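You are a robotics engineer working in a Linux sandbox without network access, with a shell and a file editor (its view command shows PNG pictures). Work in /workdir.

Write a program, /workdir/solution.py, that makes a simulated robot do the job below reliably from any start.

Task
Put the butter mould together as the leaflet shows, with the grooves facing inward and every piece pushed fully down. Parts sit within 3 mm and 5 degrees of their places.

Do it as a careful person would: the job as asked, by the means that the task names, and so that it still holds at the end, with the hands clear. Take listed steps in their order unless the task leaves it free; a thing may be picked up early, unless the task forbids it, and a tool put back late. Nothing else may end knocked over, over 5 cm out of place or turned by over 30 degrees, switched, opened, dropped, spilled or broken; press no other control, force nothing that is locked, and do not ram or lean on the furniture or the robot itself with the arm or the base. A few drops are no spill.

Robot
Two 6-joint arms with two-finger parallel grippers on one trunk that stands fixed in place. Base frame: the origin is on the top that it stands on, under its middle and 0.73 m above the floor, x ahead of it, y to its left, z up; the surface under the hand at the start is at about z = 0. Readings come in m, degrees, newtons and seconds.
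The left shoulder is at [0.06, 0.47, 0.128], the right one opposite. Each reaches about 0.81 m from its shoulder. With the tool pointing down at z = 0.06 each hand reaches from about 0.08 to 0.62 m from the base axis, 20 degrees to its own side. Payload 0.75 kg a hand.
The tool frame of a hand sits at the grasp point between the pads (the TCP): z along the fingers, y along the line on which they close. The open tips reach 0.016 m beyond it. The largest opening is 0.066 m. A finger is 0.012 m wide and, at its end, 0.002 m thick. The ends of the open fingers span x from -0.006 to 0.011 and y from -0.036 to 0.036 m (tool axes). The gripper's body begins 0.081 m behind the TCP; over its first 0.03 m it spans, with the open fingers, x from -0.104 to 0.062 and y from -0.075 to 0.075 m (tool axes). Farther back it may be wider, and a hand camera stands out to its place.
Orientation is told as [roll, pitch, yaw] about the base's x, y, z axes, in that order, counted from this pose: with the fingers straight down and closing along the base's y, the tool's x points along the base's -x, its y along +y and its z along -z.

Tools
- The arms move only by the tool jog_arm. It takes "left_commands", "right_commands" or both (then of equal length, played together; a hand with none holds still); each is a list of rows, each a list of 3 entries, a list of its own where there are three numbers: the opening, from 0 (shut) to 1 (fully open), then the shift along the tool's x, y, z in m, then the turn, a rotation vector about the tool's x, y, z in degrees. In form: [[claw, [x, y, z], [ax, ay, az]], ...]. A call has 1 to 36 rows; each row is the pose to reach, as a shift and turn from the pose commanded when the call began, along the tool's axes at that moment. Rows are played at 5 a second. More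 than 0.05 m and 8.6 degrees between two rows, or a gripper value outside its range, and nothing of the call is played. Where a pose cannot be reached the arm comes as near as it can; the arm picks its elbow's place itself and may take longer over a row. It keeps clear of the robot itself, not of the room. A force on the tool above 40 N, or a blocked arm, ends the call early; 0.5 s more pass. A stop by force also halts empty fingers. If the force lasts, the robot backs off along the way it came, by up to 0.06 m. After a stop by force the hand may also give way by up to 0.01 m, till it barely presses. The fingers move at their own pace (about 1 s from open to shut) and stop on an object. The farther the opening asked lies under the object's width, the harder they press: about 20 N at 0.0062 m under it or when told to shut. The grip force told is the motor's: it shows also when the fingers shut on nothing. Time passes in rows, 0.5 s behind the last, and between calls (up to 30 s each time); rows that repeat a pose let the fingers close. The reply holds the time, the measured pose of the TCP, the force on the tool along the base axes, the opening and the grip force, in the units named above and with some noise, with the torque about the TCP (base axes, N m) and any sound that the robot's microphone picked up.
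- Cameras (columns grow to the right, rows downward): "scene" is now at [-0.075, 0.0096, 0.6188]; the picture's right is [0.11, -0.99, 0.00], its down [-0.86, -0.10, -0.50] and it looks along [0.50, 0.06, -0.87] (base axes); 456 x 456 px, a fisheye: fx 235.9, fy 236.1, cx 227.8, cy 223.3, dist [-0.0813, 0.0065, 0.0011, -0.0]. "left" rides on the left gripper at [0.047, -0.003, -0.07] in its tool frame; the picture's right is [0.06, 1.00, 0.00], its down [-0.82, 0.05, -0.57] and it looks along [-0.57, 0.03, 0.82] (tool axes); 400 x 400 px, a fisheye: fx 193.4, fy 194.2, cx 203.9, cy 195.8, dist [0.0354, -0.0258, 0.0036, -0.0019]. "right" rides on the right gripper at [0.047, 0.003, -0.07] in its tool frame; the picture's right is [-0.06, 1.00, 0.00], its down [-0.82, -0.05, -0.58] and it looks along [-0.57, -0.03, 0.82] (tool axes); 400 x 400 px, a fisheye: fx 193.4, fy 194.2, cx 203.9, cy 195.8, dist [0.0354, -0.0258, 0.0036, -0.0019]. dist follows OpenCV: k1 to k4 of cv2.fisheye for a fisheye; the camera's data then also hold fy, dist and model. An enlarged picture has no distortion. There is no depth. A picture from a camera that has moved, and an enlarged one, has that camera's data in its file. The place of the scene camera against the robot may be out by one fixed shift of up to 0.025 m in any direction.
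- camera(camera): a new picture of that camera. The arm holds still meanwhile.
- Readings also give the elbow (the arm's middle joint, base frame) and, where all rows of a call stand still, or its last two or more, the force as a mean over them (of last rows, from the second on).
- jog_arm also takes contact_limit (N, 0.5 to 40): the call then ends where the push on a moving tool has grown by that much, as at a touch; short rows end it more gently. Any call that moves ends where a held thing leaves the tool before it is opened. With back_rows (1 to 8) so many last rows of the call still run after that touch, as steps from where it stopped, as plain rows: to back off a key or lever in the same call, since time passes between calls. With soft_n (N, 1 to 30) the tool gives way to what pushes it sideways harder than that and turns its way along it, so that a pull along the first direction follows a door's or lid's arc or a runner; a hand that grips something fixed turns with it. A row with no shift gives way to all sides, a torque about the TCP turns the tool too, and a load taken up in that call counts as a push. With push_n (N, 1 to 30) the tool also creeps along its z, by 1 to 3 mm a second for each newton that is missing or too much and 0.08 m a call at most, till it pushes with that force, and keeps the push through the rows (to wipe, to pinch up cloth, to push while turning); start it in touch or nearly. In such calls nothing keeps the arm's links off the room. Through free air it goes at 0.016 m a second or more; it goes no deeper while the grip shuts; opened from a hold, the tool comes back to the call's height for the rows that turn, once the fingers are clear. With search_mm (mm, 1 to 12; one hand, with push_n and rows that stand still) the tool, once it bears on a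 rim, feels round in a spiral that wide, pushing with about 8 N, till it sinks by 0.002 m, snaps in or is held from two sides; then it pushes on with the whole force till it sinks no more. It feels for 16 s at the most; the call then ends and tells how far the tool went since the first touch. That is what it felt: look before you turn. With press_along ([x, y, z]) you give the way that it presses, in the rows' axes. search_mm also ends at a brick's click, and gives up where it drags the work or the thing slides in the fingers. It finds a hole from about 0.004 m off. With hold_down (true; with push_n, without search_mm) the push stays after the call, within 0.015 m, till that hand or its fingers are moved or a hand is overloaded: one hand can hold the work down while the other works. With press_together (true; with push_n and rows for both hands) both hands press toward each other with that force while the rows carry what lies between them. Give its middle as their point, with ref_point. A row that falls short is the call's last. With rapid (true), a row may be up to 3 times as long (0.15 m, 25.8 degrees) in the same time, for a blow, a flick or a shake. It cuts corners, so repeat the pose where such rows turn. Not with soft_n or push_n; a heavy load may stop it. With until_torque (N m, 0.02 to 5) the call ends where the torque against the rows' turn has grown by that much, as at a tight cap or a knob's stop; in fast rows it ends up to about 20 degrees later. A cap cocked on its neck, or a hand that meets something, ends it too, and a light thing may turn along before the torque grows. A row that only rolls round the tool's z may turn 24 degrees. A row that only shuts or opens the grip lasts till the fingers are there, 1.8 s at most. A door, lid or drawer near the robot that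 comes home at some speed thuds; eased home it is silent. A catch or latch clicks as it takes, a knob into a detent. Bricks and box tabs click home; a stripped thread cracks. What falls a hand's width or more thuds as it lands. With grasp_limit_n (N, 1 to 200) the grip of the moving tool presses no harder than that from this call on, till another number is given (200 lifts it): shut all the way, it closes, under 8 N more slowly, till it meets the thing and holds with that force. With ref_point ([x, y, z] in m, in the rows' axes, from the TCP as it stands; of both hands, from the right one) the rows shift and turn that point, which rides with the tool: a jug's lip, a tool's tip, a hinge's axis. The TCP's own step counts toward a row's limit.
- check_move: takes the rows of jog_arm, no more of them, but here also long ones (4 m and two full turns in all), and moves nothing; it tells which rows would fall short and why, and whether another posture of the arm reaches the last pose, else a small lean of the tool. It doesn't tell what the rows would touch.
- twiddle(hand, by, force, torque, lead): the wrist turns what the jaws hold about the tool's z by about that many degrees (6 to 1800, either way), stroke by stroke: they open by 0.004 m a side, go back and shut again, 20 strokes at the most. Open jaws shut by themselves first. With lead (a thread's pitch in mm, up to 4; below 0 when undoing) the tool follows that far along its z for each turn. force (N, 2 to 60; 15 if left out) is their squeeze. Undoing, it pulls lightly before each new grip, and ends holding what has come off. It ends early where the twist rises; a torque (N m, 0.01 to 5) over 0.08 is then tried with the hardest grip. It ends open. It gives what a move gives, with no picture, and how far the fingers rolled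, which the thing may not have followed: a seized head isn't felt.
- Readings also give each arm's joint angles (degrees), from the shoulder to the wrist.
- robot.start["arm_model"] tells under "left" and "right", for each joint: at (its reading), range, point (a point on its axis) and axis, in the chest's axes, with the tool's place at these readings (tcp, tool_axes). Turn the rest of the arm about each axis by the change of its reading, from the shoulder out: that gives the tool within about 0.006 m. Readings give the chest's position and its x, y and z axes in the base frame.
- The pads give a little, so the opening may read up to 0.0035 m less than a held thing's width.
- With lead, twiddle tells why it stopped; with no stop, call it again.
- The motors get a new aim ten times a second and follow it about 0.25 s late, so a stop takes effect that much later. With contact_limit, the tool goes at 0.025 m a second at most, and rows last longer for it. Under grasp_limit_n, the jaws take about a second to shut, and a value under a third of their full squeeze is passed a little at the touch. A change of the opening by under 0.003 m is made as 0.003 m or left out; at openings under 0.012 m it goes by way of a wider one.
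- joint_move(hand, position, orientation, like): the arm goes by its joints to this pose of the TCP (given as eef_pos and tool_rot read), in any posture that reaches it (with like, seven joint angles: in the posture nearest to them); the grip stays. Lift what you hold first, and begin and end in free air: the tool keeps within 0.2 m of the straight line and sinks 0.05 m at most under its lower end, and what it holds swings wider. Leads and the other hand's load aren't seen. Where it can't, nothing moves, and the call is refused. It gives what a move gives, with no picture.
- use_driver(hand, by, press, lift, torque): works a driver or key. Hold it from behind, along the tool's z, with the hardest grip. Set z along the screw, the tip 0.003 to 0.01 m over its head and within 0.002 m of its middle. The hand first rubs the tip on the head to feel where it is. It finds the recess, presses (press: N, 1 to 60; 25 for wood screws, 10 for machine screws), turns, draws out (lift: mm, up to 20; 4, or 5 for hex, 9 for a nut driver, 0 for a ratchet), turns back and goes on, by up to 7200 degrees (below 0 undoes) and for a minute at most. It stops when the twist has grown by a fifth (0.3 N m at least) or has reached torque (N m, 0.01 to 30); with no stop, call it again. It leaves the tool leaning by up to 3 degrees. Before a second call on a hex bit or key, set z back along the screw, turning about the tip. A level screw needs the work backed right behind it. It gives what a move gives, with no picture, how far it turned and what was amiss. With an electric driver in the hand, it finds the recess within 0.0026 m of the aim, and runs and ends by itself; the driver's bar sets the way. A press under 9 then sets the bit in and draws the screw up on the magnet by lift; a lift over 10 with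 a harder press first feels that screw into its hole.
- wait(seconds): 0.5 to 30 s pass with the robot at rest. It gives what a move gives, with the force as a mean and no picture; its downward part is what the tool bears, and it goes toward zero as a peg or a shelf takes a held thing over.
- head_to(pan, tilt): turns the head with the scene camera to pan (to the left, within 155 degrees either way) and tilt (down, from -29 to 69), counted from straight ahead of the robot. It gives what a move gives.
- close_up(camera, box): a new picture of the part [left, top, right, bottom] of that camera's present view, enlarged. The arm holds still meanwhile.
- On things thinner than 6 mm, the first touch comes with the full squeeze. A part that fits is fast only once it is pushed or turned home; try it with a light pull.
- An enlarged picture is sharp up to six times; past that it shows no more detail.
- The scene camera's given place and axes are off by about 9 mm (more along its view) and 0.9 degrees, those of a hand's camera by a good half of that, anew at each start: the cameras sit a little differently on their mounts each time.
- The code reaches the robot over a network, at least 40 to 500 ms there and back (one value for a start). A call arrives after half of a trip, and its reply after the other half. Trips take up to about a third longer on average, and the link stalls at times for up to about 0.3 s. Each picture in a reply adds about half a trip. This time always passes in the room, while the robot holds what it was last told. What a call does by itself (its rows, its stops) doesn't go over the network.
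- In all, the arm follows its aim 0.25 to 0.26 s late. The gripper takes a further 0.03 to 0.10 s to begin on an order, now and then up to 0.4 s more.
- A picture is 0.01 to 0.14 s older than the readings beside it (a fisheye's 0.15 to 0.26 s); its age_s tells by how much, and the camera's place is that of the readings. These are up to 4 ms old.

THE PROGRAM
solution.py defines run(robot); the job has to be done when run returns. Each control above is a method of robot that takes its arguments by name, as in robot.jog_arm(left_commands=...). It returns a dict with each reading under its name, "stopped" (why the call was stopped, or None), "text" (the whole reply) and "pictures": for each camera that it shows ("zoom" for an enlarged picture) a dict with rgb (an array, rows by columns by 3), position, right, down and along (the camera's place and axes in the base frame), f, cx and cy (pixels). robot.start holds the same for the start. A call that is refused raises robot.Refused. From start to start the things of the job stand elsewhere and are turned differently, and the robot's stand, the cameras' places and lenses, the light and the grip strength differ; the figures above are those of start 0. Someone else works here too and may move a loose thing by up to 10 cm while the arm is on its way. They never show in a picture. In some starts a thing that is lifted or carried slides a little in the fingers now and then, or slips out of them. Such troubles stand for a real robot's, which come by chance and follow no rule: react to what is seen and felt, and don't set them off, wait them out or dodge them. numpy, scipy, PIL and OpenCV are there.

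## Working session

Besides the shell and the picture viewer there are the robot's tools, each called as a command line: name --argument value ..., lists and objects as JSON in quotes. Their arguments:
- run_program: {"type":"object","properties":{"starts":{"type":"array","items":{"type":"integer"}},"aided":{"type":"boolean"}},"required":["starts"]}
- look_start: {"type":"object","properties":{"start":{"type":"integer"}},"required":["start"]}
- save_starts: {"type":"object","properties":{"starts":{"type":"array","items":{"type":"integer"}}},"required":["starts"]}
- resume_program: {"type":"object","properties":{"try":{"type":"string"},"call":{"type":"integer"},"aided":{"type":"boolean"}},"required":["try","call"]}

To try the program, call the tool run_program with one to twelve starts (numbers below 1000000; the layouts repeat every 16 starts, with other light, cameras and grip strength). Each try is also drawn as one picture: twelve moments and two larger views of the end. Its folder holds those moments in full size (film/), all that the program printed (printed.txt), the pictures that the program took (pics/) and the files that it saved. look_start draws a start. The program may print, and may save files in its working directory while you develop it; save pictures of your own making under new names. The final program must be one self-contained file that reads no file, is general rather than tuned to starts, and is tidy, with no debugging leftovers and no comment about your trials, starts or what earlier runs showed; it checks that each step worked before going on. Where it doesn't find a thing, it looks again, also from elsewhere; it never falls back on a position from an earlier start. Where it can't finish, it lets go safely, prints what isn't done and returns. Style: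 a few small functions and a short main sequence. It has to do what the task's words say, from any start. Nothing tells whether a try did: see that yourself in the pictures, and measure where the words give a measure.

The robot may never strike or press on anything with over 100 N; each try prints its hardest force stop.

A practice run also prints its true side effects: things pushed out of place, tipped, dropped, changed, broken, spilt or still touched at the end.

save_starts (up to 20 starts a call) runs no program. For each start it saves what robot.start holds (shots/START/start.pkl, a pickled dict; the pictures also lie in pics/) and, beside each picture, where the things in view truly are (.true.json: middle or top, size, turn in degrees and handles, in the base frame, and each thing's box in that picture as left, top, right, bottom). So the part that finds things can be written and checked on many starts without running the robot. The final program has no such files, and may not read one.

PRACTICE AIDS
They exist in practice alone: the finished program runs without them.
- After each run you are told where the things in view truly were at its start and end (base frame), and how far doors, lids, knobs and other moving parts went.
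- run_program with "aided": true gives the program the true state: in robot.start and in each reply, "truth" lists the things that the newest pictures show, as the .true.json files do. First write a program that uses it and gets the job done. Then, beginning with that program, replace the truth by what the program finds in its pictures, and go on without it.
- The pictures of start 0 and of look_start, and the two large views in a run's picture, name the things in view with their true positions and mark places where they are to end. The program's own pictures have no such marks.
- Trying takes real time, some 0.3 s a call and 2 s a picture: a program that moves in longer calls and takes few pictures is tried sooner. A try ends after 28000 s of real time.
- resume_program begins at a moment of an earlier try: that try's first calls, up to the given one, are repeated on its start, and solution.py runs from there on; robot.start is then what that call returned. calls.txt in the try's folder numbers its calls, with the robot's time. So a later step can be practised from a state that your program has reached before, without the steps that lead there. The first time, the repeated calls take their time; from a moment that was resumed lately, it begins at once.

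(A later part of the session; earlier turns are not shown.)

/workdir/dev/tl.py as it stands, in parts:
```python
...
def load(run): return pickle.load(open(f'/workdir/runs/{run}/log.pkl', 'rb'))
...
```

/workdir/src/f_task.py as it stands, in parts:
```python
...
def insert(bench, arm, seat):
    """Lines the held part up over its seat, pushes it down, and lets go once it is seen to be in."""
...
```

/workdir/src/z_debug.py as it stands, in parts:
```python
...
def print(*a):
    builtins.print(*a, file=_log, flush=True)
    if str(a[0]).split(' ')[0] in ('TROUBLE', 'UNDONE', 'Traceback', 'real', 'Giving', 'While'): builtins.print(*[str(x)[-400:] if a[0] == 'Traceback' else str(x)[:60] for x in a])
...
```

```bash
cd /workdir; cat src/f_task.py; cat src/z_debug.py
```

```text
# ---------------------------------------------------------------- handling the parts

SEAT = {LONG_BOARD: (0, 34.5, 20), END_BOARD: (60, 0, 28), YOKE: (81, 0, 46), PRESSER: (0, 0, 68)}
INSERTION = {LONG_BOARD: 14 * MM, END_BOARD: 52 * MM, YOKE: 34 * MM, PRESSER: 12 * MM}


def free_seats(bench, shape):
    """Poses in the base's frame where a part of this shape belongs and none sits yet."""
    taken = [t.local for t in bench.things if t.parent is bench.base and t.shape is shape]
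    seats = [turn('z', side) @ shift(*MM * np.array(SEAT[shape])) @ turn('z', flip)
             for side in (0, np.pi) for flip in ((-np.pi / 2, np.pi / 2) if shape in (END_BOARD, YOKE) else (0,))]
    return [seat for seat in seats if all(norm((seat - other)[:2, 3]) > 20 * MM for other in taken)]


def adapted(bench, shape, seat):
    """A seat in the room, moved as far as the boards that take the part are seen to stand off their own seats."""
    if shape is LONG_BOARD:
        return bench.base.pose @ seat
    a, b = (apply(t.local @ inv(t.home), seat[:3, 3] + t.home[:3, 3] * [0, 1, 0]) for t in bench.long_boards)
    middle, yaw = (a + b) / 2, -np.arctan((b - a)[0] / (b - a)[1])
    if shape is PRESSER:
        middle[0], yaw = np.mean([t.local[0, 3] for t in bench.end_boards]), 0
    return bench.base.pose @ nudged(seat, np.r_[middle - seat[:3, 3], 0, 0, yaw])


def offset(pose, reference):
    """The shift and turn of a pose from another, along that one's axes."""
    return step_between(np.eye(4), inv(reference) @ pose)


def misfit(part, pose):
    """How far the part's lowest corners are from where a pose has them, along that pose's axes."""
    corners = apply(pose, part.shape.corners.reshape(-1, 3))
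    corners = corners[corners[:, 2] < corners[:, 2].min() + 2 * MM]
    return abs((apply(part.pose @ inv(pose), corners) - corners) @ pose[:3, :3]).max(0)


def upward(height):
    return np.array([0, 0, height, 0, 0, 0])


def forward(arm, distance):
    return np.r_[distance * arm.hand.pose[:3, 2], 0, 0, 0]


def tool_for(arm, pose):
    """The tool pose that gives the held part this pose."""
    return pose @ inv(arm.held.pose) @ arm.hand.pose


def close_in(bench, arm, part, grasp):
    """Brings the open fingers to just before a part, by sight."""
    arms = [a for a in bench.arms if a is arm or a.held is part]
    sideways = min(2 * MM, (opened(grasp) - grasp.width) / 5)
    tolerance = np.array([4 * MM, sideways, 4 * MM, 2 * DEG, 3 * DEG, 2 * DEG])
    arm.open_to(opened(grasp))
    travel(bench, arm, arm.joints(drawn_back(part.pose @ grasp.tool, grasp, 40 * MM)))
    for attempt in range(5):
        try:
            bench.look(arms, part)
        except Trouble:
            if not part.parent:
                bench.lost.add(part)
            raise
        ready = drawn_back(part.pose @ grasp.tool, grasp, 8 * MM)
        print('  pick', offset(arm.hand.pose, ready) / spread(1, 1))
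        if (abs(offset(arm.hand.pose, ready)) < tolerance * (1 + 0.2 * attempt)).all():
            return
        arm.arrive(ready, lambda: 1.4 * abs(offset(arm.hand.pose, ready) / tolerance).max())
    raise Trouble(f'cannot get over the {part.name}')


def take(bench, arm, part, grasp):
    """Pinches a part, whether it lies somewhere or the other hand holds it."""
    close_in(bench, arm, part, grasp)
    tool = part.pose @ grasp.tool
    arm.glide(forward(arm, -offset(arm.hand.pose, tool)[2]), speed=0.05)
    for _ in range(3):
        miss = offset(arm.hand.pose, tool)[:3]
        if miss[2] < -min(8 * MM, 0.6 * grasp.depth):
            raise Trouble(f'the fingers do not get round the {part.name}')
        if abs(miss[1]) > 0.8 * MM or abs(miss[2]) > 0.2 * grasp.depth:
            arm.glide(np.r_[tool[:3, :3] @ miss * -0.8, 0, 0, 0])
    arm.open_to(0)
    miss = offset(arm.hand.pose, tool)
    print('  closed', arm.opening, arm.reply[arm.name + '_grip_force'], miss / spread(1, 1))
    if abs(arm.opening - grasp.width) > 4.5 * MM:
        raise Trouble(f'missed the {part.name}')
    arm.grip.local = shift(*FINGERTIP)
    part.put(arm.hand.pose @ inv(grasp.tool @ nudged(np.eye(4), miss * [1, 0, 1, 0, 1, 0])), arm.grip)
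    arm.held, arm.grasp = part, grasp


def get_clear(bench, arm):
    """Lifts a loaded hand, or draws an empty one back, till there is room around it."""
    other = bench.other(arm)
    for _ in range(3):
        if clearance(arm.body()[2:] + arm.load(arm.q), bench.things + [TABLE_TOP] + other.load(other.q)) < 12 * MM:
            arm.relax()
            if not arm.held and arm.claw == 0:
                arm.open_to(arm.opening + 14 * MM)
            arm.glide(upward(LIFT) if arm.held else forward(arm, -LIFT), speed=0.06)


def pick_up(bench, arm, part, grasp):
    take(bench, arm, part, grasp)
    get_clear(bench, arm)
    check_grip(bench, arm)


def check_grip(bench, arm):
    part, fit = arm.held, Fit({arm.grip: GRIP_DOUBT})
    seen = fit.solve([bench.view(arm.camera, [part])], [part], bench.solids(), (1, 2, 2, 3, 4))
    print('  lifted', support(seen), step_between(inv(arm.grasp.tool), inv(arm.hand.pose) @ part.pose) / spread(1, 1))
    if support(seen) < 0.45:
        fit.restore(fit.expected)
    return support(seen) >= 0.45


def let_go(arm):
    """Opens the fingers and draws them back off what they held."""
    arm.held = None
    arm.relax()
    arm.open_to(arm.opening + 14 * MM)
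    arm.glide(forward(arm, -arm.grasp.depth - 20 * MM), speed=0.08)


def push_down(arm, pose):
    """Lowers the held part step by step till the arm presses on it."""
    aim, unsupported = (arm.held.pose - pose)[2, 3], arm.support
    for _ in range(12):
        drop = np.clip(aim + 6 * MM, 4 * MM, 12 * MM)
        arm.glide(upward(-drop), speed=0.02)
        aim -= drop
        short = (arm.held.pose - pose)[2, 3] - aim
        print('  down', offset(arm.held.pose, pose) / spread(1, 1), round(arm.support - unsupported, 1))
        if short > 15 * MM or short > 4 * MM and arm.support - unsupported > 7:
            return


def insert(bench, arm, seat):
    """Lines the held part up over its seat, pushes it down, and lets go once it is seen to be in."""
    part, above, aside = arm.held, shift(z=INSERTION[arm.held.shape] + 4 * MM), np.zeros(2)
    hover = Frame('load', above @ bench.base.pose @ seat, shape=part.shape)
    travel(bench, arm, arm.joints(tool_for(arm, shift(z=18 * MM) @ hover.pose)))
    busy = arm.body(arm.joints(tool_for(arm, hover.pose)))
    arms = bench.arms if watch(bench, bench.other(arm), hover, busy, (22, 32, 42), 0.2 * bench.setbacks) else [arm]
    arms = sorted(arms, key=lambda a: a is not arm)
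    for _ in range(10):
        bench.look(arms, bench.base)
        goal = adapted(bench, part.shape, seat) @ shift(*aside)
        print('  hover', offset(part.pose, above @ goal) / spread(1, 1), 'goal', offset(goal, bench.base.pose @ seat) / spread(1, 1))

        def badness():
            return (misfit(part, above @ goal) / [0.55 * MM, 0.55 * MM, 2.5 * MM]).max()
        far = badness() > 6
        if badness() > 1.2:
            arm.arrive(tool_for(arm, above @ goal), badness)
        if far:
            continue
        push_down(arm, goal)
        bench.look(arms, bench.base)
        off = offset(part.pose, bench.base.pose @ seat)
        print('  seat', off / spread(1, 1))
        if off[2] < 2.5 * MM and norm(off[:2]) < 4 * MM:
            return release(bench, arms, seat)
        aside = np.clip(aside - np.clip(0.25 * off[:2], -0.5 * MM, 0.5 * MM), -1 * MM, 1 * MM)
        arm.relax()
        arm.glide(upward((above @ goal - part.pose)[2, 3] + 8 * MM))
    raise Trouble(f'the {part.name} does not go in')


def release(bench, arms, seat):
    part = arms[0].held
    part.put(bench.base.pose @ seat, bench.base)
    let_go(arms[0])
    bench.look(arms, part, loose=part)
    off = offset(part.local, seat)
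    print('  released', off / spread(1, 1))
    if off[2] > 3 * MM or norm(off[:2]) > 5 * MM:
        part.put(part.pose)
        raise Trouble(f'the {part.name} did not stay down')


def set_down(bench, arm, spot):
    part, hover = arm.held, shift(z=10 * MM) @ spot
    travel(bench, arm, arm.joints(tool_for(arm, shift(z=30 * MM) @ spot)))
    check_grip(bench, arm)
    arm.arrive(tool_for(arm, hover), lambda: misfit(part, hover).max() / (3.5 * MM))
    push_down(arm, spot)
    level = nudged(part.pose, tilt_of(part.pose))
    part.put(shift(z=-part.shape.bottom(level)) @ level)
    let_go(arm)


def put_away(bench, arm):
    """Lays the held part on the table with the side up by which it is held."""
    part, hold = arm.held, present_hold(arm)
    attitude = FINGERS_DOWN @ inv(hold[2].tool)
    ways = itertools.islice(relays(bench, part, [hold], nudged(attitude, tilt_of(attitude))), 10)
    way = min(ways, key=first, default=None)
    if not way:
        raise Trouble(f'no room to put the {part.name} down')
    set_down(bench, arm, way.pose)


def hand_over(bench, giver):
    """Has the other hand take the held part by its top."""
    part, hold = giver.held, present_hold(giver)[2]
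    way = meeting(bench, part, giver, hold)
    if not way:
        return put_away(bench, giver)
    print('MEET', way.cost, way.grasp.tool[:3, 3], np.arccos(-way.grasp.tool[2, 2]) / DEG, way.pose[:3, 3])
    travel(bench, giver, giver.joints(way.pose @ hold.tool))
    take(bench, way.arm, part, way.grasp)
    let_go(giver)


def pick_up_fallen(bench, part):
    """Picks a part up by whichever side can be had, such that the other hand can take it by its top."""
    holds = free_holds(bench, part, (0, 180) if part.shape is PRESSER else (0, 180, 90, -90))[:70]
    options = [(cost + way.cost, arm, grasp) for cost, arm, grasp in holds if (way := meeting(bench, part, arm, grasp))]
    if not options:
        raise Trouble(f'no way to get hold of the {part.name}')
    _, arm, grasp = min(options, key=first)
    print('PLAN', part.name, arm.name, 'fallen tilt', round(np.arccos(-(part.pose @ grasp.tool)[2, 2]) / DEG), grasp.width, grasp.tool[:3, 3])
    pick_up(bench, arm, part, grasp)
    return arm


# ---------------------------------------------------------------- the job

def hunt(bench, thing, overview):
    """Searches for a lost thing with the scene camera, and then with the hands' cameras from several sides."""
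    last, parent = thing.pose, thing.parent
    overview.forget(sightings([overview], bench.things, bench.solids()))
    guesses = bench.guesses(thing, overview)
    for attempt in range(4):
        sight = Frame('sight', guesses[0] if guesses and attempt < 2 else last, shape=thing.shape)
        arms = sorted((a for a in bench.arms if not a.held), key=lambda a: norm(a.shoulder - sight.pose[:3, 3]))
        arm = arms[attempt % len(arms)]
        if watch(bench, arm, sight, bench.other(arm).body(), (45, 58), 0.3 * (attempt + bench.setbacks)):
            bench.read(bench.robot.wait(seconds=1))
            view = bench.view(arm.camera, [sight], 50 if attempt < 2 else 200)
            bench.register(arm, view)
            if not bench.identify(thing, guesses, overview, arm, view):
                bench.identify(thing, bench.guesses(thing, view), overview, arm, view)
            park(bench, arm)
        if thing not in bench.lost:
            for seat in free_seats(bench, thing.shape) if thing in bench.parts else []:
                if misfit(thing, bench.base.pose @ seat).max() < 3.5 * MM:
                    thing.put(bench.base.pose @ seat, bench.base)
            return
    thing.put(last, parent)


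def notice_drop(bench, arm):
    part = arm.held
    if part and arm.opening < arm.grasp.width - 4.5 * MM:
        part.put(shift(z=-part.shape.bottom(part.pose)) @ part.pose)
        bench.lost.add(part)
        arm.held = None


def take_stock(bench):
    """Gets the hands out of the way and brings up to date where everything is."""
    bench.read(bench.robot.wait(seconds=1))
    for step in (notice_drop, get_clear, park):
        for arm in sorted(bench.arms, key=lambda a: a.held is not None):
            step(bench, arm)
    overview = bench.survey()
    for thing in bench.everything[1:]:
        if thing in bench.lost:
            hunt(bench, thing, overview)
    if bench.base in bench.lost:
        raise Trouble('cannot find the base')


def calibrate_hand(bench, arm):
    """Shows a hand its own fingers over the base, and the base itself."""
    middle = bench.base.pose[:3, 3] + [0, 0, 0.03]
    bearing = np.arctan2(*(middle - arm.shoulder)[1::-1])
    arm.open_to(30 * MM)
    for swerve in (0, 20, -20, 40, -40):
        travel(bench, arm, viewpoint(arm, middle, bearing + swerve * DEG, 45 * DEG, 0.22, above=0))
        bench.read(bench.robot.wait(seconds=1))
        if bench.calibrate(arm):
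            arm.open_to(FULL_OPENING)
            bench.look([arm], bench.base)
            return park(bench, arm)
    raise Trouble(f'the {arm.name} camera does not show the fingers')


def calibrate(bench):
    """Calibrates both hands, and takes the error that they share out of the scene camera's place."""
    for arm in bench.arms:
        calibrate_hand(bench, arm)
    shared = -np.mean([arm.bias[6:] for arm in bench.arms], 0) * [1, 1, 0]
    for frame in [bench.scene] + [t for t in bench.everything if not t.parent]:
        frame.local = shift(*shared) @ frame.local
    for arm in bench.arms:
        arm.bias[6:] += shared


def undone(bench):
    return [part for part in bench.parts if part.parent is not bench.base or part in bench.lost]


def advance(bench):
    """Takes the next part one carry nearer to its seat. Tells whether there was anything left to do."""
    if not undone(bench):
        return False
    holder = next((arm for arm in bench.arms if arm.held), None)
    part = holder.held if holder else undone(bench)[0]
    if part in bench.lost:
        raise Trouble(f'cannot find the {part.name}')
    if holder and not (check_grip(bench, holder) and part.shape is undone(bench)[0].shape):
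        put_away(bench, holder)
        bench.lost.add(part)
        return True
    base = bench.base.pose
    holds = [present_hold(holder)] if holder else free_holds(bench, part, [0])
    way = plan(bench, part, holds, [base @ seat for seat in free_seats(bench, part.shape)],
               INSERTION[part.shape] + 22 * MM)
    if not way:
        hand_over(bench, holder or pick_up_fallen(bench, part))
        return True
    print('PLAN', part.name, way.arm.name, round(way.cost, 2), 'tilt', round(np.arccos(-way.grasp.tool[2, 2]) / DEG), way.pose[:3, 3])
    if not holder:
        pick_up(bench, way.arm, part, way.grasp)
    if part.shape.bottom(way.pose) > 10 * MM:
        insert(bench, way.arm, inv(base) @ way.pose)
    else:
        set_down(bench, way.arm, way.pose)
    return True


def persist(bench, step):
    """Takes stock and does a step, and does both again as long as there is hope."""
    for bench.setbacks in range(8):
        try:
            take_stock(bench)
            return step(bench)
        except Trouble as trouble:
            print('TROUBLE', trouble)
    raise Trouble('too many setbacks')


def give_up(bench):
    """Lays down whatever is held and moves the hands clear, as far as that goes."""
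    for step in (notice_drop, get_clear, put_away, park):
        for arm in bench.arms:
            try:
                if arm.held or step is not put_away:
                    step(bench, arm)
            except Trouble as trouble:
                print('While giving up:', trouble)


def run(robot):
    bench = Bench(robot)
    robot.head_to(pan=0, tilt=60)
    robot.wait(seconds=0.5)
    bench.scene.local = camera_pose(robot.camera(camera='scene')['pictures']['scene'])
    try:
        persist(bench, calibrate)
        if all(persist(bench, advance) for _ in range(50)):
            raise Trouble('no end to the carrying')
    except Trouble as trouble:
        print('Giving up:', trouble)
        give_up(bench)
    print('UNDONE', [part.name for part in undone(bench)])


# ================================================================ development wrapper
import pickle, time, traceback, builtins, copy
from PIL import Image
np.set_printoptions(precision=2, suppress=True, linewidth=170)
RESUME = None
_log = open('debug.txt', 'w'); _short = []
def print(*a):
    builtins.print(*a, file=_log, flush=True)
    if str(a[0]).split(' ')[0] in ('TROUBLE', 'UNDONE', 'Traceback', 'real', 'Giving', 'While'): builtins.print(*[str(x)[-400:] if a[0] == 'Traceback' else str(x)[:60] for x in a])
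class Rec:
    def __init__(self, robot, first=0):
        self.robot = robot; self.log = [('start', {}, robot.start, 0)] + [None] * first; self.start = robot.start; self.Refused = robot.Refused
    def __getattr__(self, name):
        def call(**kw):
            t = time.time()
            try: r = getattr(self.robot, name)(**kw)
            except self.Refused as e:
                self.log.append((name, kw, {'refused': str(e)}, 0)); raise
            self.log.append((name, kw, r, time.time() - t))
            if r.get('stopped'): print('  [stopped]', len(self.log) - 1, r['stopped'])
            return r
        return call
def frames_of(b): return b.everything + [b.scene] + [f for a in b.arms for f in (a.hand, a.grip, a.camera)]
def snapshot(b):
    F = frames_of(b); ix = lambda f: None if f is None else F.index(f)
    plain = lambda o: {k: v for k, v in vars(o).items() if isinstance(v, (np.ndarray, float, int, bool)) or (k == 'aim')}
    return copy.deepcopy(dict(frames=[(f.local, f.home, ix(f.parent)) for f in F], lost=[ix(t) for t in b.lost], bench=plain(b),
                              arms=[(dict(plain(a), grasp=a.grasp and tuple(a.grasp)), ix(a.held)) for a in b.arms]))
def restore(b, s):
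    F = frames_of(b); s = copy.deepcopy(s); get = lambda i: None if i is None else F[i]
    for f, (l, h, p) in zip(F, s['frames']): f.local, f.home, f.parent = l, h, get(p)
    b.lost = {F[i] for i in s['lost']}; vars(b).update(s['bench'])
    for a, (d, h) in zip(b.arms, s['arms']): vars(a).update(d); a.held = get(h); a.grasp = a.grasp and Grasp(*a.grasp)
def overlay(view, seen, size=500):
    scale = size / view.size[0]
    im = cv2.resize((255 * (np.clip(view.image, 0, 255) / 255) ** 0.75).astype(np.uint8), None, fx=scale, fy=scale, interpolation=cv2.INTER_CUBIC)
    for s in seen:
        if s.view is not view: continue
        _, _, off, noise = s.errors(3)
        for q, o, n in zip(s.now()[1], off, noise):
            cv2.circle(im, tuple(np.round(((q + .5) * scale - .5) * 16).astype(int)), 12, (0, 255, 0) if abs(o) < 2 * n else (255, 0, 255), -1, cv2.LINE_AA, 4)
    return im
def describe(seen):
    views = list(dict.fromkeys(s.view for s in seen))
    return ' | '.join(v.camera.name + ' ' + ' '.join('%s %d/%.2f' % (s.thing.name[0], len(s.local), support([s])) for s in seen if s.view is v) for v in views)
SNAPS = {}
_look, _run, _survey, _solve, _overview = Bench.look, run, Bench.survey, Fit.solve, Bench.overview
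_now = {}
def solve(self, *args):
    seen = _solve(self, *args)
    _now['fit'] = self, self.poses()
    return seen
def report(n):
    if 'fit' in _now:
        self, poses = _now.pop('fit'); seen = self.seen; kept = self.poses(); self.restore(poses)
        views = list(dict.fromkeys(s.view for s in seen))
        if views: Image.fromarray(np.hstack([overlay(v, seen) for v in views])).save(f'look_{n:03d}.jpg', quality=85)
        m = abs(self.moved()).reshape(-1, 6).max(1)
        print(f'    look {n}:', describe(seen), ' moved', ' '.join('%s %.1f' % (f.name, x) for f, x in zip(self.frames, m) if x > 2))
        self.restore(kept)
def look(self, arms, target, loose=None):
    n = len(self.robot.log) - 1; F = frames_of(self)
    SNAPS['look', n] = (snapshot(self), [self.arms.index(a) for a in arms], F.index(target), loose is not None)
    try: return _look(self, arms, target, loose)
    finally: report(n)
def overview(self):
    _now['view'] = _overview(self); return _now['view']
def survey(self):
    n = len(self.robot.log) - 1; SNAPS['survey', n] = snapshot(self); before = {t: t.pose for t in self.everything}
    _survey(self); v = _now['view']; seen = sightings([v], self.things, self.solids())
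    Image.fromarray(overlay(v, seen, 1300)).save(f'survey_{n:03d}.jpg', quality=85)
    print(f'    survey {n}:', describe(seen), 'lost', [t.name for t in self.lost],
          [(t.name, step_between(before[t], t.pose) / spread(1, 1)) for t in self.things if (not t.parent) and 2.5 * MM < norm((before[t] - t.pose)[:3, 3]) and n > 12])
    return v
_take_stock, _identify, _guesses, _hunt, _check_grip, _travel, _get_clear = take_stock, Bench.identify, Bench.guesses, hunt, check_grip, travel, get_clear
def take_stock(bench):
    n = len(bench.robot.log) - 1; SNAPS['stock', n] = snapshot(bench); print('stock', n); save(bench.robot); return _take_stock(bench)
def euler(pose): return Rotation.from_matrix(pose[:3, :3]).as_euler('xyz', degrees=True).round()
def hunt(bench, thing, overview):
    n = len(bench.robot.log) - 1; SNAPS['hunt', n] = (snapshot(bench), bench.everything.index(thing)); print('HUNT', n, thing.name); _hunt(bench, thing, overview)
def guesses(self, thing, view):
    t = time.process_time(); g = _guesses(self, thing, view)
    print('    guesses', view.camera.name, '%.0f s' % (time.process_time() - t), *[(p[:3, 3] / MM).round().tolist() + euler(p).tolist() for p in g[:2]]); return g
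def identify(self, thing, guesses, overview, arm, view):
    n = len(self.robot.log) - 1; r = _identify(self, thing, guesses, overview, arm, view)
    group = self.group(thing); hand = Fit({arm.hand: arm.doubt() / 2}); solids = self.solids() + group
    seen = hand.solve([overview, view], group, solids); pixels = overview.project(apply(thing.pose, thing.shape.middle))[0].round().astype(int)
    big = np.pad(overlay(overview, seen, 2 * overview.size[0]), ((250, 250), (250, 250), (0, 0)))
    x, y = np.clip(2 * pixels, 0, 2 * overview.size - 1)
    Image.fromarray(np.hstack([big[y:y + 500, x:x + 500], cv2.resize(overlay(view, seen), (500, 500))])).save(f'hunt_{n:03d}.jpg', quality=85)
    print('IDENT', n, r, (thing.pose[:3, 3] / MM).round(), euler(thing.pose), 'bottom %.1f' % (thing.shape.bottom(thing.pose) / MM), describe(seen), 'merit %.2f' % (evidence(seen) / len(thing.shape.points)))
    hand.restore(hand.expected); return r
DROP = 0.5
_dice = {}
def drop(bench, arm):
    rng = _dice['rng']; side = rng.normal(size=3) * 0.012 * rng.integers(0, 3); side = inv(arm.hand.pose)[:3, :3] @ (side * [1, 1, 0])
    rows = [[min(1.0, arm.opening / FULL_OPENING + 0.3), listed(side * k), [0, 0, 0]] for k in (0.7, 1.4, 2, 2, 2)]
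    bench.robot.jog_arm(**{arm.name + '_commands': rows}); arm.read(bench.robot.jog_arm(**{arm.name + '_commands': [[0, [0, 0, 0], [0, 0, 0]]]})); arm.aim = None
    _dice['left'] -= 1; raise Trouble('DROPPED on purpose at %s' % (arm.hand.pose[:3, 3] / MM).round())
def travel(bench, arm, goal):
    rng = _dice['rng']
    if arm.held and _dice['left'] > 0 and rng.random() < DROP and arm.held not in _dice['had']:
        _dice['had'].append(arm.held); stops = route(bench, arm, goal); share = rng.choice([0, 0.1, 0.25, 0.4, 0.6]) * len(stops)
        for q in stops[:int(share)]: arm.swing(q)
        arm.swing(arm.q + (share % 1) * (stops[int(share)] - arm.q)); drop(bench, arm)
    _travel(bench, arm, goal)
Bench.look, Bench.survey, Fit.solve, Bench.overview, Bench.identify, Bench.guesses = look, survey, solve, overview, identify, guesses
def save(rb): pickle.dump(rb.log, open('log.pkl', 'wb')); pickle.dump(SNAPS, open('snaps.pkl', 'wb'))
def run(robot):
    rb = Rec(robot, RESUME[1] if RESUME else 0); t = time.time(); c = time.process_time()
    _dice.update(rng=np.random.default_rng(int(robot.start['pictures']['scene']['rgb'].sum()) if not RESUME else 1), left=7, had=[])
    try:
        if RESUME:
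            rb.start = pickle.load(open(f'/workdir/runs/{RESUME[0]}/log.pkl', 'rb'))[0][2]; rb.log[0] = ('start', {}, rb.start, 0)
            bench = Bench(rb); restore(bench, pickle.load(open(f'/workdir/runs/{RESUME[0]}/snaps.pkl', 'rb'))['stock', RESUME[1]])
            for _ in range(RESUME[2]):
                if not persist(bench, advance): break
            print('UNDONE', [p.name for p in undone(bench)])
        else:
            _run(rb)
    except Exception:
        print('Traceback', traceback.format_exc())
    finally:
        print('real %.0f s, cpu %.0f s, calls %d' % (time.time() - t, time.process_time() - c, len(rb.log))); save(rb)
```

```bash
cd /workdir; cat dev/replay.py; cat dev/ed.py; cat dev/sum.py; cat dev/calls.py; cat dev/u4.py; cat dev/build.sh; ls runs | tail -20; ls dev
```

```text
from lib import *
import copy, time
_dbg=open('/workdir/src/z_debug.py').read()
exec(_dbg[_dbg.index('def frames_of'):_dbg.index('def overlay')]); exec(_dbg[_dbg.index('def describe'):_dbg.index('SNAPS = {}')])
class Player:
    Refused=RuntimeError
    def __init__(s,log,n): s.start=log[0][2]; s.log=log; s.n=n
    def __getattr__(s,name):
        def call(**kw):
            s.n+=1; assert s.log[s.n][0]==name,(s.log[s.n][0],name); return s.log[s.n][2]
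        return call
def snaps(run): return pickle.load(open(f'/workdir/runs/{run}/snaps.pkl','rb'))
def bench_at(log,snap,n):
    b=Bench(Player(log,n)); restore(b,snap); return b
def sub(f, a, b, n=1):
    f = '/workdir/src/' + f; s = open(f).read(); assert s.count(a) == n, (f, a, s.count(a)); open(f, 'w').write(s.replace(a, b))
def between(f, a, b, new):
    f = '/workdir/src/' + f; s = open(f).read(); i = s.index(a); j = s.index(b, i) if b else len(s); open(f, 'w').write(s[:i] + new + s[j:])
import sys,glob,re
nums=lambda t:[float(x) for x in re.findall(r'-?\d+\.\d*',t)]
for d in sorted(glob.glob('/workdir/runs/%s_start%s'%(sys.argv[1],sys.argv[2] if len(sys.argv)>2 else '*')),key=lambda d:int(re.findall(r'start(\d+)',d)[0])):
    out=[]
    for l in open(d+'/debug.txt'):
        t=l.strip()
        if t.startswith('PLAN'):
            w=t.split(); i=w.index('tilt'); out.append('|'+w[1][0].upper()+w[i-2][0]+w[i+1]+('(fallen %s)'%w[i+2] if 'fallen' in t else '(relay)' if nums(t)[-1]<.012 else ''))
        elif t.startswith('TROUBLE'): out.append('!'+t[8:60].replace('DROPPED on purpose at','DROP')+'!')
        elif t.startswith('stock'): last=t.split()[1]
        elif t.startswith('HUNT'): out.append('\n   HUNT@%s'%last)
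        elif t.startswith('IDENT'): out.append('{'+re.sub(r'\s+',' ',t[6:]).replace('.]',']').replace('. ',' ')+'}')
        elif t.startswith('MEET'): out.append('MEET')
        elif t.startswith('pick'): out.append('p')
        elif t.startswith('hover'): out.append('h')
        elif t.startswith('seat'): out.append('s' if nums(t)[2]<2.5 else 's(%s)'%' '.join('%.1f'%x for x in nums(t)[:3]))
        elif t.startswith('released'): out.append('R' if max(map(abs,nums(t)[:3]))<2 else 'R(%s)'%' '.join('%.1f'%x for x in nums(t)[:3]))
        elif t.startswith('lifted'):
            m=max(map(abs,nums(t)[1:])); out.append('L%.0f/%.1f'%(m,nums(t)[0]) if m>3.5 or nums(t)[0]<.7 else 'L')
        elif t.startswith(('UNDONE','Traceback','Giving')): out.append(t[:100])
    print(d.split('/')[-1],re.sub(r'(?<=\b[phsRL]) (?=[phsRL]\b)','',' '.join(out)))
import sys; sys.path.insert(0,'/workdir/dev')
from tl import *
np.set_printoptions(precision=1,suppress=True,linewidth=200)
log=load(sys.argv[1]); h=sys.argv[2]
for i in range(int(sys.argv[3]),int(sys.argv[4])+1):
    n,kw,r,t=log[i]
    if n in('close_up','camera'): continue
    if 'refused' in r: print(i,n,'REFUSED',np.round(kw.get('position',0),3),np.round(kw.get('like',0))); continue
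    rows=kw.get(h+'_commands'); x=(len(rows),round(rows[-1][0],2),np.array(rows[-1][1])*1000) if rows else ''
    print(i,n[:5],*x,np.array(r[h+'_eef_pos'])*1000,'F',np.array(r[h+'_force']),'q',np.delete(r[h+'_joint angles'],2),'o%.1f'%(r[h+'_opening']*1000),(r['stopped'] or '')[:70])
from replay import *
_acc=Bench.accept; last={}
def acc(self,fit,seen,arms,wanted):
    last['seen']=seen; last['fit']=fit; return seen
Bench.accept=acc
ims=[]
for a in sys.argv[1:]:
    run,n=a.split(':'); n=int(n); log=load(run); v=snaps(run)['look',n]
    b=bench_at(log,v[0],n); _l=b.scene.local
    _solve=Fit.solve
    def solve(self,*a):
        seen=_solve(self,*a); last['im']=np.hstack([cv2.resize(overlay(x,seen,2),(600,600)) for x in dict.fromkeys(q.view for q in seen)]); last['d']=describe(seen); last['m']=self.moved()*self.sigma; return seen
    Fit.solve=solve
    b.look([b.arms[i] for i in v[1]],frames_of(b)[v[2]]); Fit.solve=_solve
    print(a,last['d']); 
    for f,m in zip(last['fit'].frames,last['m'].reshape(-1,6)): print('   ',f.name,(m/spread(1,1)).round(1))
    ims.append(last['im'])
w=max(i.shape[1] for i in ims)
Image.fromarray(np.vstack([np.pad(i,((0,0),(0,w-i.shape[1]),(0,0))) for i in ims])).save('/tmp/a.png')
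#!/bin/bash
cd /workdir/src
if [ "$1" = final ]; then cat [a-y]_*.py > ../solution.py; else cat [a-z]_*.py > ../solution.py; fi
python -m py_compile ../solution.py && wc -l ../solution.py
019_start16
019_start18
019_start19
019_start20
019_start21
019_start22
019_start23
019_start24
020_start16
020_start18
020_start19
020_start20
020_start21
020_start22
020_start23
020_start24
021_start16
021_start18
021_start22
021_start23
a3.pkl
a3.py
a3b.py
a4.py
a5.py
build.sh
calls.py
e1.py
e2.py
e3.py
e4.py
ed.py
exp.sh
exp1.py
exp10.py
exp11.py
exp2.py
exp3.py
exp4.py
exp5.py
exp6.py
exp7.py
exp8.py
exp9.py
exp_common.py
geo.py
k1.py
k1_1.pkl
k1_11.pkl
k2.py
k3.py
lib.py
m1.pkl
m1.py
m2.pkl
m2.py
m3.pkl
m3.py
m4.py
replay.py
s1.py
s2.py
s3.py
s4.py
smoke.py
sum.py
t1.py
t10.py
t11.py
t12.py
t2.py
t3.py
t4.py
t5.py
t6.py
t6b.py
t7.py
t8.py
t9.py
tl.py
u1.py
u10.py
u2.py
u3.py
u4.py
u5.py
u6.py
u7.py
u8.py
u9.py
v1.py
v2.py
```

```bash
cd /workdir; ls runs/021*; for s in 22 23; do d=$(ls -d runs/021*$s* 2>/dev/null | head -1); echo $d; done; python3 dev/sum.py 021 22 | cut -c1-220 | head -150
```

```text
runs/021_start16:
calls.txt
debug.txt
film
film.png
hunt_068.jpg
hunt_174.jpg
hunt_362.jpg
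hunt_551.jpg
log.pkl
look_017.jpg
look_026.jpg
look_039.jpg
look_044.jpg
look_071.jpg
look_076.jpg
look_090.jpg
look_096.jpg
look_104.jpg
look_110.jpg
look_116.jpg
look_124.jpg
look_131.jpg
look_147.jpg
look_152.jpg
look_178.jpg
look_183.jpg
look_196.jpg
look_204.jpg
look_229.jpg
look_241.jpg
look_250.jpg
look_257.jpg
look_273.jpg
look_278.jpg
look_291.jpg
look_303.jpg
look_312.jpg
look_319.jpg
look_335.jpg
look_340.jpg
look_365.jpg
look_370.jpg
look_383.jpg
look_389.jpg
look_413.jpg
look_429.jpg
look_438.jpg
look_445.jpg
look_461.jpg
look_466.jpg
look_478.jpg
look_488.jpg
look_498.jpg
look_505.jpg
look_521.jpg
look_528.jpg
pics
printed.txt
snaps.pkl
solution.py
survey_006.jpg
survey_031.jpg
survey_059.jpg
survey_139.jpg
survey_165.jpg
survey_219.jpg
survey_265.jpg
survey_327.jpg
survey_353.jpg
survey_403.jpg
survey_453.jpg
survey_513.jpg
survey_542.jpg

runs/021_start18:
calls.txt
debug.txt
film
film.png
hunt_137.jpg
hunt_165.jpg
hunt_482.jpg
hunt_524.jpg
hunt_684.jpg
log.pkl
look_017.jpg
look_026.jpg
look_040.jpg
look_045.jpg
look_059.jpg
look_073.jpg
look_086.jpg
look_093.jpg
look_110.jpg
look_115.jpg
look_140.jpg
look_145.jpg
look_168.jpg
look_173.jpg
look_185.jpg
look_197.jpg
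look_208.jpg
look_215.jpg
look_232.jpg
look_237.jpg
look_270.jpg
look_277.jpg
look_291.jpg
look_299.jpg
look_312.jpg
look_319.jpg
look_335.jpg
look_342.jpg
look_352.jpg
look_360.jpg
look_370.jpg
look_377.jpg
look_394.jpg
look_399.jpg
look_411.jpg
look_421.jpg
look_431.jpg
look_438.jpg
look_454.jpg
look_459.jpg
look_487.jpg
look_492.jpg
look_509.jpg
look_528.jpg
look_533.jpg
look_545.jpg
look_551.jpg
look_593.jpg
look_600.jpg
look_614.jpg
look_622.jpg
look_634.jpg
look_641.jpg
look_657.jpg
look_662.jpg
look_688.jpg
look_693.jpg
look_706.jpg
look_714.jpg
look_720.jpg
look_727.jpg
pics
printed.txt
snaps.pkl
solution.py
survey_006.jpg
survey_031.jpg
survey_102.jpg
survey_128.jpg
survey_156.jpg
survey_224.jpg
survey_262.jpg
survey_327.jpg
survey_385.jpg
survey_446.jpg
survey_472.jpg
survey_501.jpg
survey_514.jpg
survey_567.jpg
survey_585.jpg
survey_649.jpg
survey_675.jpg
survey_735.jpg

runs/021_start22:
calls.txt
debug.txt
film
film.png
hunt_066.jpg
hunt_157.jpg
hunt_434.jpg
hunt_563.jpg
hunt_768.jpg
log.pkl
look_017.jpg
look_026.jpg
look_039.jpg
look_044.jpg
look_069.jpg
look_074.jpg
look_086.jpg
look_096.jpg
look_107.jpg
look_114.jpg
look_131.jpg
look_136.jpg
look_161.jpg
look_166.jpg
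look_178.jpg
look_186.jpg
look_192.jpg
look_198.jpg
look_208.jpg
look_217.jpg
look_224.jpg
look_240.jpg
look_245.jpg
look_257.jpg
look_265.jpg
look_276.jpg
look_283.jpg
look_299.jpg
look_304.jpg
look_334.jpg
look_341.jpg
look_366.jpg
look_374.jpg
look_383.jpg
look_390.jpg
look_406.jpg
look_411.jpg
look_439.jpg
look_446.jpg
look_465.jpg
look_470.jpg
look_488.jpg
look_493.jpg
look_513.jpg
look_520.jpg
look_538.jpg
look_543.jpg
look_566.jpg
look_571.jpg
look_588.jpg
look_593.jpg
look_609.jpg
look_617.jpg
look_641.jpg
look_649.jpg
look_657.jpg
look_664.jpg
look_680.jpg
look_685.jpg
look_696.jpg
look_708.jpg
look_718.jpg
look_725.jpg
look_741.jpg
look_746.jpg
look_771.jpg
look_776.jpg
look_789.jpg
look_797.jpg
look_807.jpg
look_814.jpg
pics
printed.txt
snaps.pkl
solution.py
survey_006.jpg
survey_031.jpg
survey_057.jpg
survey_123.jpg
survey_147.jpg
survey_232.jpg
survey_291.jpg
survey_325.jpg
survey_356.jpg
survey_398.jpg
survey_425.jpg
survey_456.jpg
survey_479.jpg
survey_503.jpg
survey_529.jpg
survey_554.jpg
survey_579.jpg
survey_631.jpg
survey_672.jpg
survey_733.jpg
survey_759.jpg
survey_822.jpg

runs/021_start23:
calls.txt
debug.txt
film
film.png
hunt_152.jpg
hunt_360.jpg
hunt_385.jpg
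log.pkl
look_017.jpg
look_026.jpg
look_039.jpg
look_044.jpg
look_060.jpg
look_068.jpg
look_084.jpg
look_090.jpg
look_100.jpg
look_107.jpg
look_124.jpg
look_129.jpg
look_155.jpg
look_162.jpg
look_167.jpg
look_181.jpg
look_189.jpg
look_233.jpg
look_244.jpg
look_257.jpg
look_269.jpg
look_281.jpg
look_287.jpg
look_297.jpg
look_310.jpg
look_317.jpg
look_333.jpg
look_338.jpg
look_363.jpg
look_368.jpg
look_390.jpg
look_395.jpg
look_400.jpg
look_405.jpg
look_410.jpg
look_433.jpg
look_440.jpg
look_461.jpg
look_468.jpg
look_479.jpg
look_484.jpg
look_504.jpg
look_509.jpg
look_527.jpg
look_532.jpg
look_537.jpg
look_542.jpg
look_560.jpg
look_565.jpg
pics
printed.txt
snaps.pkl
solution.py
survey_006.jpg
survey_031.jpg
survey_116.jpg
survey_143.jpg
survey_203.jpg
survey_225.jpg
survey_325.jpg
survey_351.jpg
survey_376.jpg
survey_424.jpg
survey_452.jpg
survey_495.jpg
survey_518.jpg
survey_551.jpg
runs/021_start22
runs/021_start23
021_start22 |Ll10 ppL !DROP [190. 254. 150.]! 
   HUNT@55 {66 True [229 313 0] [ -0 0 -116] bottom -0.0 scene l 334/0.85 | left l 287/0.89 merit 0.51} |Ll10 ppLhhsR |Ll10 pp L17/0.9 !left arm stopped: stopped (left hand): the held thin! 
   HUNT@145 {157 True [283 289 0] [ 0 0 -116] bottom -0.0 scene l 347/0.86 | left l 204/0.96 merit 0.49} |Ll10 ppLhhs(4.0 -0.2 4.1) hhsR |El0 ppLhhsR |El0(relay) ppLL |Er10 pp L5/1.0 !right arm refused to move: it found 
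   HUNT@423 {434 True [ 34 -111 9] [-90 -0 174] bottom -0.0 scene y 304/0.89 | right y 307/0.78 merit 0.91} |Yr30(fallen 0.024) pp !the fingers do not get round the yoke! |Yr30(fallen 0.024) pp !the fingers do not get ro
   HUNT@552 {563 True [ 177 -176 9] [ 90 -0 -74] bottom -0.0 scene y 316/0.94 | right y 285/0.93 merit 1.15} |Yr30(fallen 0.024) pp !right arm stopped: stopped in row 4 (right hand): th! |Yr0(fallen 0.024) ppL MEET ppL |
   HUNT@757 {768 True [ 397 -149 -1] [ -0 -0 -73] bottom -0.0 scene p 289/0.90 | right p 294/0.95 merit 0.77} |Pr0 ppLhhsR UNDONE []
```

```bash
cd /workdir; grep -n "" runs/021_start22/debug.txt | sed -n '/HUNT 423/,/HUNT 757/p' | cut -c1-230 | head -120; python3 dev/calls.py 021_start22 right 436 460
```

```text
436 jog_a 2 0.64 [-0.  0.  0.] [ 287.1 -501.6  239.7] F [-3.2  2.4 -2.8] q [ -8.3 -25.  112.3   0.4  92.   -9.1] o42.3 
437 joint [ 183.1 -288.8  231.1] F [1.7 1.5 3.6] q [ 76.8 -24.8 117.2 -23.2  94.6 -40.9] o42.3 
438 joint [ -38.1 -153.8  107.7] F [ 4.  -5.8 -1.4] q [121.   11.4 104.6 -23.4  85.4 -45.9] o42.3 
439 joint [ -44.5 -140.8   67.6] F [ 3.5 -6.5  0.3] q [120.7  17.5 104.1 -23.4  80.3 -46. ] o42.3 
440 wait [ -44.6 -140.3   67.3] F [ 3.4 -5.4  0.2] q [120.6  17.6 104.  -23.4  80.3 -46. ] o42.3 
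443 joint [ -39.5 -137.3   54. ] F [-1.4  0.5  2. ] q [119.7  17.7 106.2 -23.9  75.9 -46. ] o42.3 
444 joint [ -30.4 -137.6   39.9] F [-0.7  1.3  2.4] q [118.6  19.  107.6 -24.6  73.9 -45.2] o42.3 
445 joint [ -31.5 -143.3   42.7] F [ 1.4  0.  -4.2] q [119.1  18.8 107.6 -24.1  75.4 -45.6] o42.3 
446 joint [ -30.6 -139.7   39.5] F [-1.3  0.6  2. ] q [118.9  19.1 107.7 -24.6  74.3 -45.1] o42.3 
447 wait [ -30.3 -140.    38.6] F [-1.1  1.5  1.4] q [118.9  19.2 107.9 -24.7  74.1 -45.1] o42.3 
450 jog_a 4 0.64 [-0.  -0.2 27.6] [ -26.7 -140.6   31.5] F [-8.7 -7.3 33.8] q [118.9  18.9 110.  -26.1  71.3 -43.8] o40.6 
451 wait [ -26.4 -140.3   31.4] F [-9.7 -6.3 33. ] q [118.9  18.9 110.  -26.3  71.2 -43.8] o40.6 
452 joint [ -26.3 -140.6   31.8] F [-0.7 -0.4  3.8] q [118.9  18.9 110.1 -26.3  71.2 -43.7] o42.2 
453 jog_a 5 0.64 [ -0.8  -0.8 -44.9] [ -45.  -139.7   63. ] F [ 0.2 -1.1 -4.3] q [121.2  17.1 105.6 -24.6  77.9 -45. ] o42.3 
454 joint [ -44.3 -140.3   90.4] F [-0.4 -1.  -4.6] q [121.2  14.5 103.6 -24.3  82.2 -47.5] o42.3 
455 joint [ 179.6 -386.   179.4] F [1.8 4.1 0.6] q [ 53.5 -20.  126.6 -13.8 104.8 -20. ] o42.3 
456 joint [ 282.8 -500.2  239.1] F [-0.4  0.8 -3.9] q [ -7.8 -25.6 112.8   0.2  92.5  -9. ] o42.3 
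```

View /workdir/runs/021_start22/look_446.jpg

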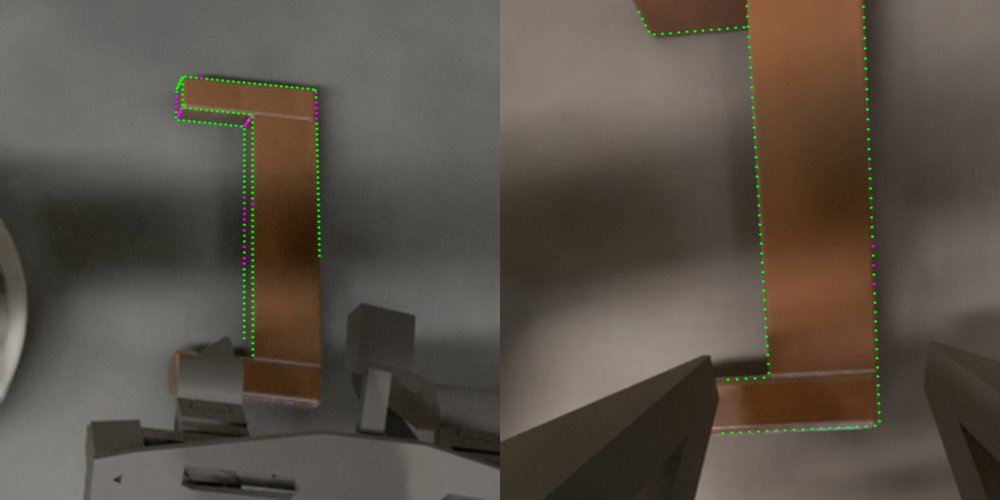

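```bash
cd /workdir; grep -n "refused" runs/021_start22/debug.txt | cut -c1-400; python3 - <<'E'
import sys; sys.path.insert(0,'/workdir/dev')
from tl import *
import glob
np.set_printoptions(precision=1,suppress=True,linewidth=200)
for d in sorted(glob.glob('/workdir/runs/0[12][0-9]_start*')):
    try: log=pickle.load(open(d+'/log.pkl','rb'))
    except Exception as e: continue
    for i,e in enumerate(log):
        if e and 'refused' in e[2]:
            h=e[1].get('hand')
            j=i-1
            while h and h+'_joint angles' not in log[j][2]: j-=1
            print(d[-12:],i,e[0],e[2]['refused'][:200]); 
            if h: print('   from',np.array(log[j][2][h+'_eef_pos'])*1000,np.array(log[j][2][h+'_joint angles']),'to',np.array(e[1]['position'])*1000,np.array(e[1]['like']))
E
```

```text
146:TROUBLE right arm refused to move: it found no way there; nothing moved
/020_start23 532 joint_move it found no way there; nothing moved
   from [174.3  30.7 144.8] [ 73.5  19.9   0.   81.2  10.6  61.7 152.5] to [397.2 -34.  237.5] [  57.1   33.5    0.    40.7  -13.4   92.3 -131.5]
/020_start23 541 joint_move it found no way there; nothing moved
   from [168.3  13.9 173.9] [ 73.5  16.    0.   81.3  10.6  66.2 152.5] to [409.6 -16.  203.8] [  57.    37.3    0.    40.8  -13.3   87.6 -132. ]
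/020_start23 550 joint_move it found no way there; nothing moved
   from [162.6  -2.3 206.7] [ 73.5  11.7   0.   81.2  10.6  70.  152.6] to [408.7 -16.7 201.1] [  57.    37.5    0.    40.9  -13.4   88.  -131.8]
/021_start22 353 joint_move it found no way there; nothing moved
   from [338.1  41.8  78.2] [ 59.4  45.7   0.   48.2   6.2  78.5 143.1] to [276.1  -2.3 300.5] [ 70.2  11.1   0.   68.1 -13.8  69.8 -94.2]
```

```bash
cd /workdir; python3 dev/sum.py 021 23 | cut -c1-700
```

```text
021_start23 |Ll0 ppLhhs(-2.8 -0.1 4.3) hsR |Ll10 ppL !DROP [407. 294. 137.]! 
   HUNT@141 {152 True [381 321 22] [ 90 -0 -80] bottom 14.6 scene l 278/0.89 | left l 324/0.88 merit 0.62} |Ll10(fallen 0.06) pppL MEET pp L4/0.9 |Lr10(relay) L4/1.0 |Ll10 ppLhhs(3.2 -0.5 4.2) hhsR |El0 pp L4/0.9 !DROP [425. 474. 107.]! 
   HUNT@349 {360 False [582 250 14] [ 43 -21 -131] bottom 0.1 scene e 148/0.76 merit 0.28} {360 True [399 83 61] [-73 -75 -10] bottom 29.5 scene e 91/0.45 | left e 178/0.67 merit 0.27} |El30(relay) p !the end board is not where it was expected! 
   HUNT@371 {385 True [317 108 33] [-52 -28 129] bottom 15.2 left e 137/0.88 merit 0.33} |El40(relay) ppppp !missed the end board! |El20 pp !missed the end board! |El20 pppp !the fingers do not get round the end board! |El20 pp !the fingers do not get round the end board! |El20 pppp !the fingers do not get round the end board! |El20 pp !the fingers do not get round the end board! Giving up: too many setbacks UNDONE ['end board', 'end board', 'yoke', 'yoke', 'presser']
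```

View /workdir/runs/021_start23/survey_376.jpg

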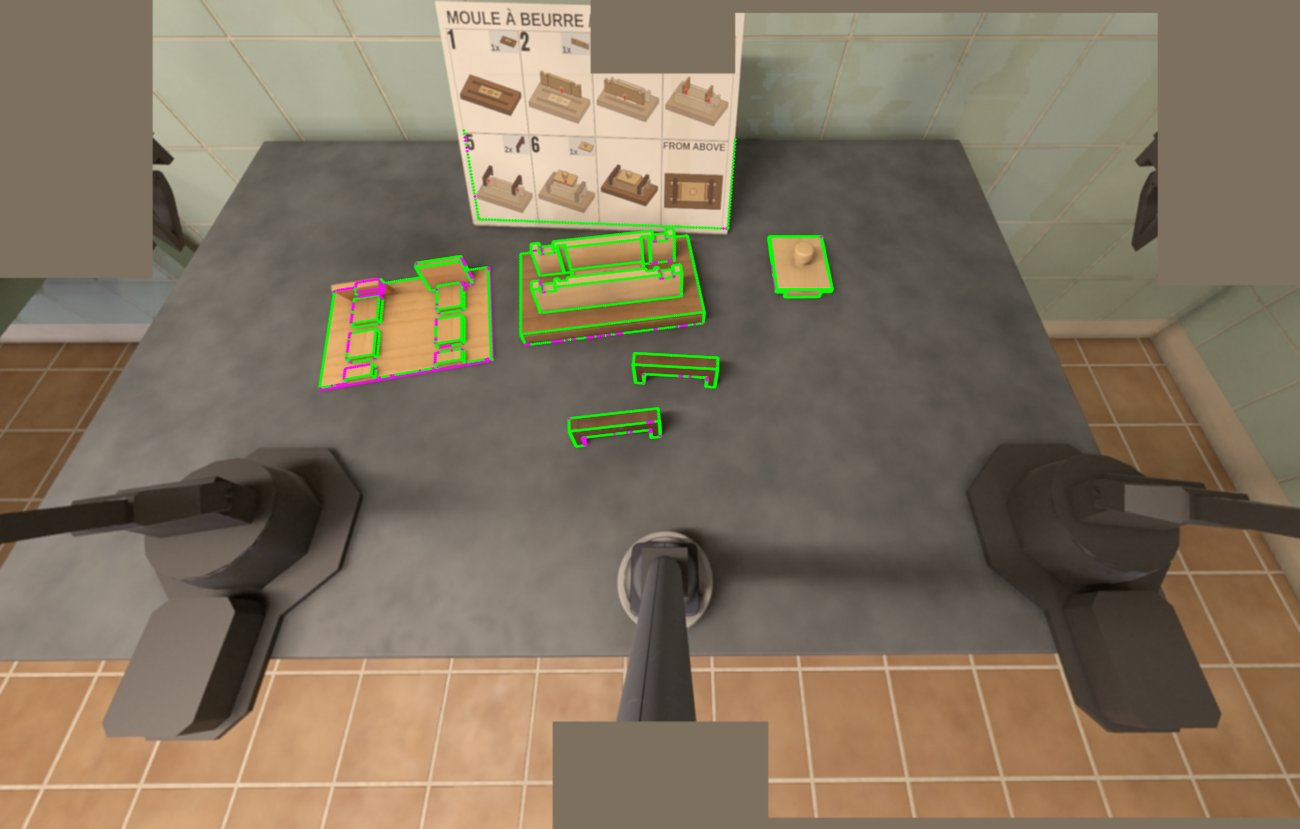

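```bash
cd /workdir; for d in runs/01[5-9]_* runs/02*; do grep -H -B7 "held thing" $d/debug.txt 2>/dev/null | grep -E "lifted|stopped\]" | sed 's/debug.txt//' | cut -c1-170; done; echo; grep -h lifted runs/01[89]_*/debug.txt runs/02*/debug.txt | python3 -c "
import sys,re
import numpy as np
A=np.array([[float(x) for x in re.findall(r'-?\d+\.\d*',l)] for l in sys.stdin if len(re.findall(r'-?\d+\.\d*',l))==7])
print(len(A)); np.set_printoptions(precision=1,suppress=True,linewidth=200)
print(A[abs(A[:,1:]).max(1)>4.5])"
```

```text
runs/017_start1/:  [stopped] 476 stopped in row 1 (left hand): the held thing left the tool; the commanded pose is now the measured one
runs/018_start1/-  lifted 0.984251968503937 [-2.29 -2.77  0.24  2.96  0.01 -0.02]
runs/018_start1/:  [stopped] 51 stopped (left hand): the held thing left the tool; the commanded pose is now the measured one
runs/018_start10/:  [stopped] 340 stopped in row 5 (right hand): the held thing left the tool; the commanded pose is now the measured one
runs/020_start22/:  [stopped] 104 stopped in row 5 (left hand): the held thing left the tool; the commanded pose is now the measured one
runs/021_start18/-  lifted 1.0 [-1.3  -0.1  -0.44  0.04 -0.21  0.11]
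runs/021_start18/:  [stopped] 154 stopped (left hand): the held thing left the tool; the commanded pose is now the measured one
runs/021_start22/-  lifted 0.9422222222222222 [ 3.41 -1.84 16.66  1.55  0.82 -0.43]
runs/021_start22/:  [stopped] 145 stopped (left hand): the held thing left the tool; the commanded pose is now the measured one
runs/021_start22/-  lifted 0.893048128342246 [ 1.37 -0.86 -0.98  0.28  0.57  0.91]
runs/021_start22/:  [stopped] 552 stopped (right hand): the held thing left the tool; the commanded pose is now the measured one

118
[[ 1.   0.3 -1.9  5.4  1.8  1.4  0.6]
 [ 0.9 -1.   6.4 -0.8 -6.1  0.4 -0.2]
 [ 0.9  0.3  6.1  2.  -5.8  0.6  0. ]
 [ 0.8 -6.2 -2.1 -5.7  2.  -2.6 -0.3]
 [ 1.  -9.1  4.   8.8 -4.4 -9.2 -0.7]
 [ 0.8 -5.9  0.7  3.1  0.3 -6.5  0.5]
 [ 0.9 -1.7  0.   5.2 -0.   0.5 -1.2]
 [ 1.   9.5  0.1  1.8 -0.3  4.6  0.7]
 [ 1.   2.3 -4.2 -0.9  4.9  1.6  0.6]
 [ 0.9  3.4 -1.8 16.7  1.6  0.8 -0.4]
 [ 1.  -1.8 -4.4 -0.1  4.9 -1.4  0.7]
 [ 1.  -3.6 -4.   0.4  4.5 -3.4  1.4]]
```

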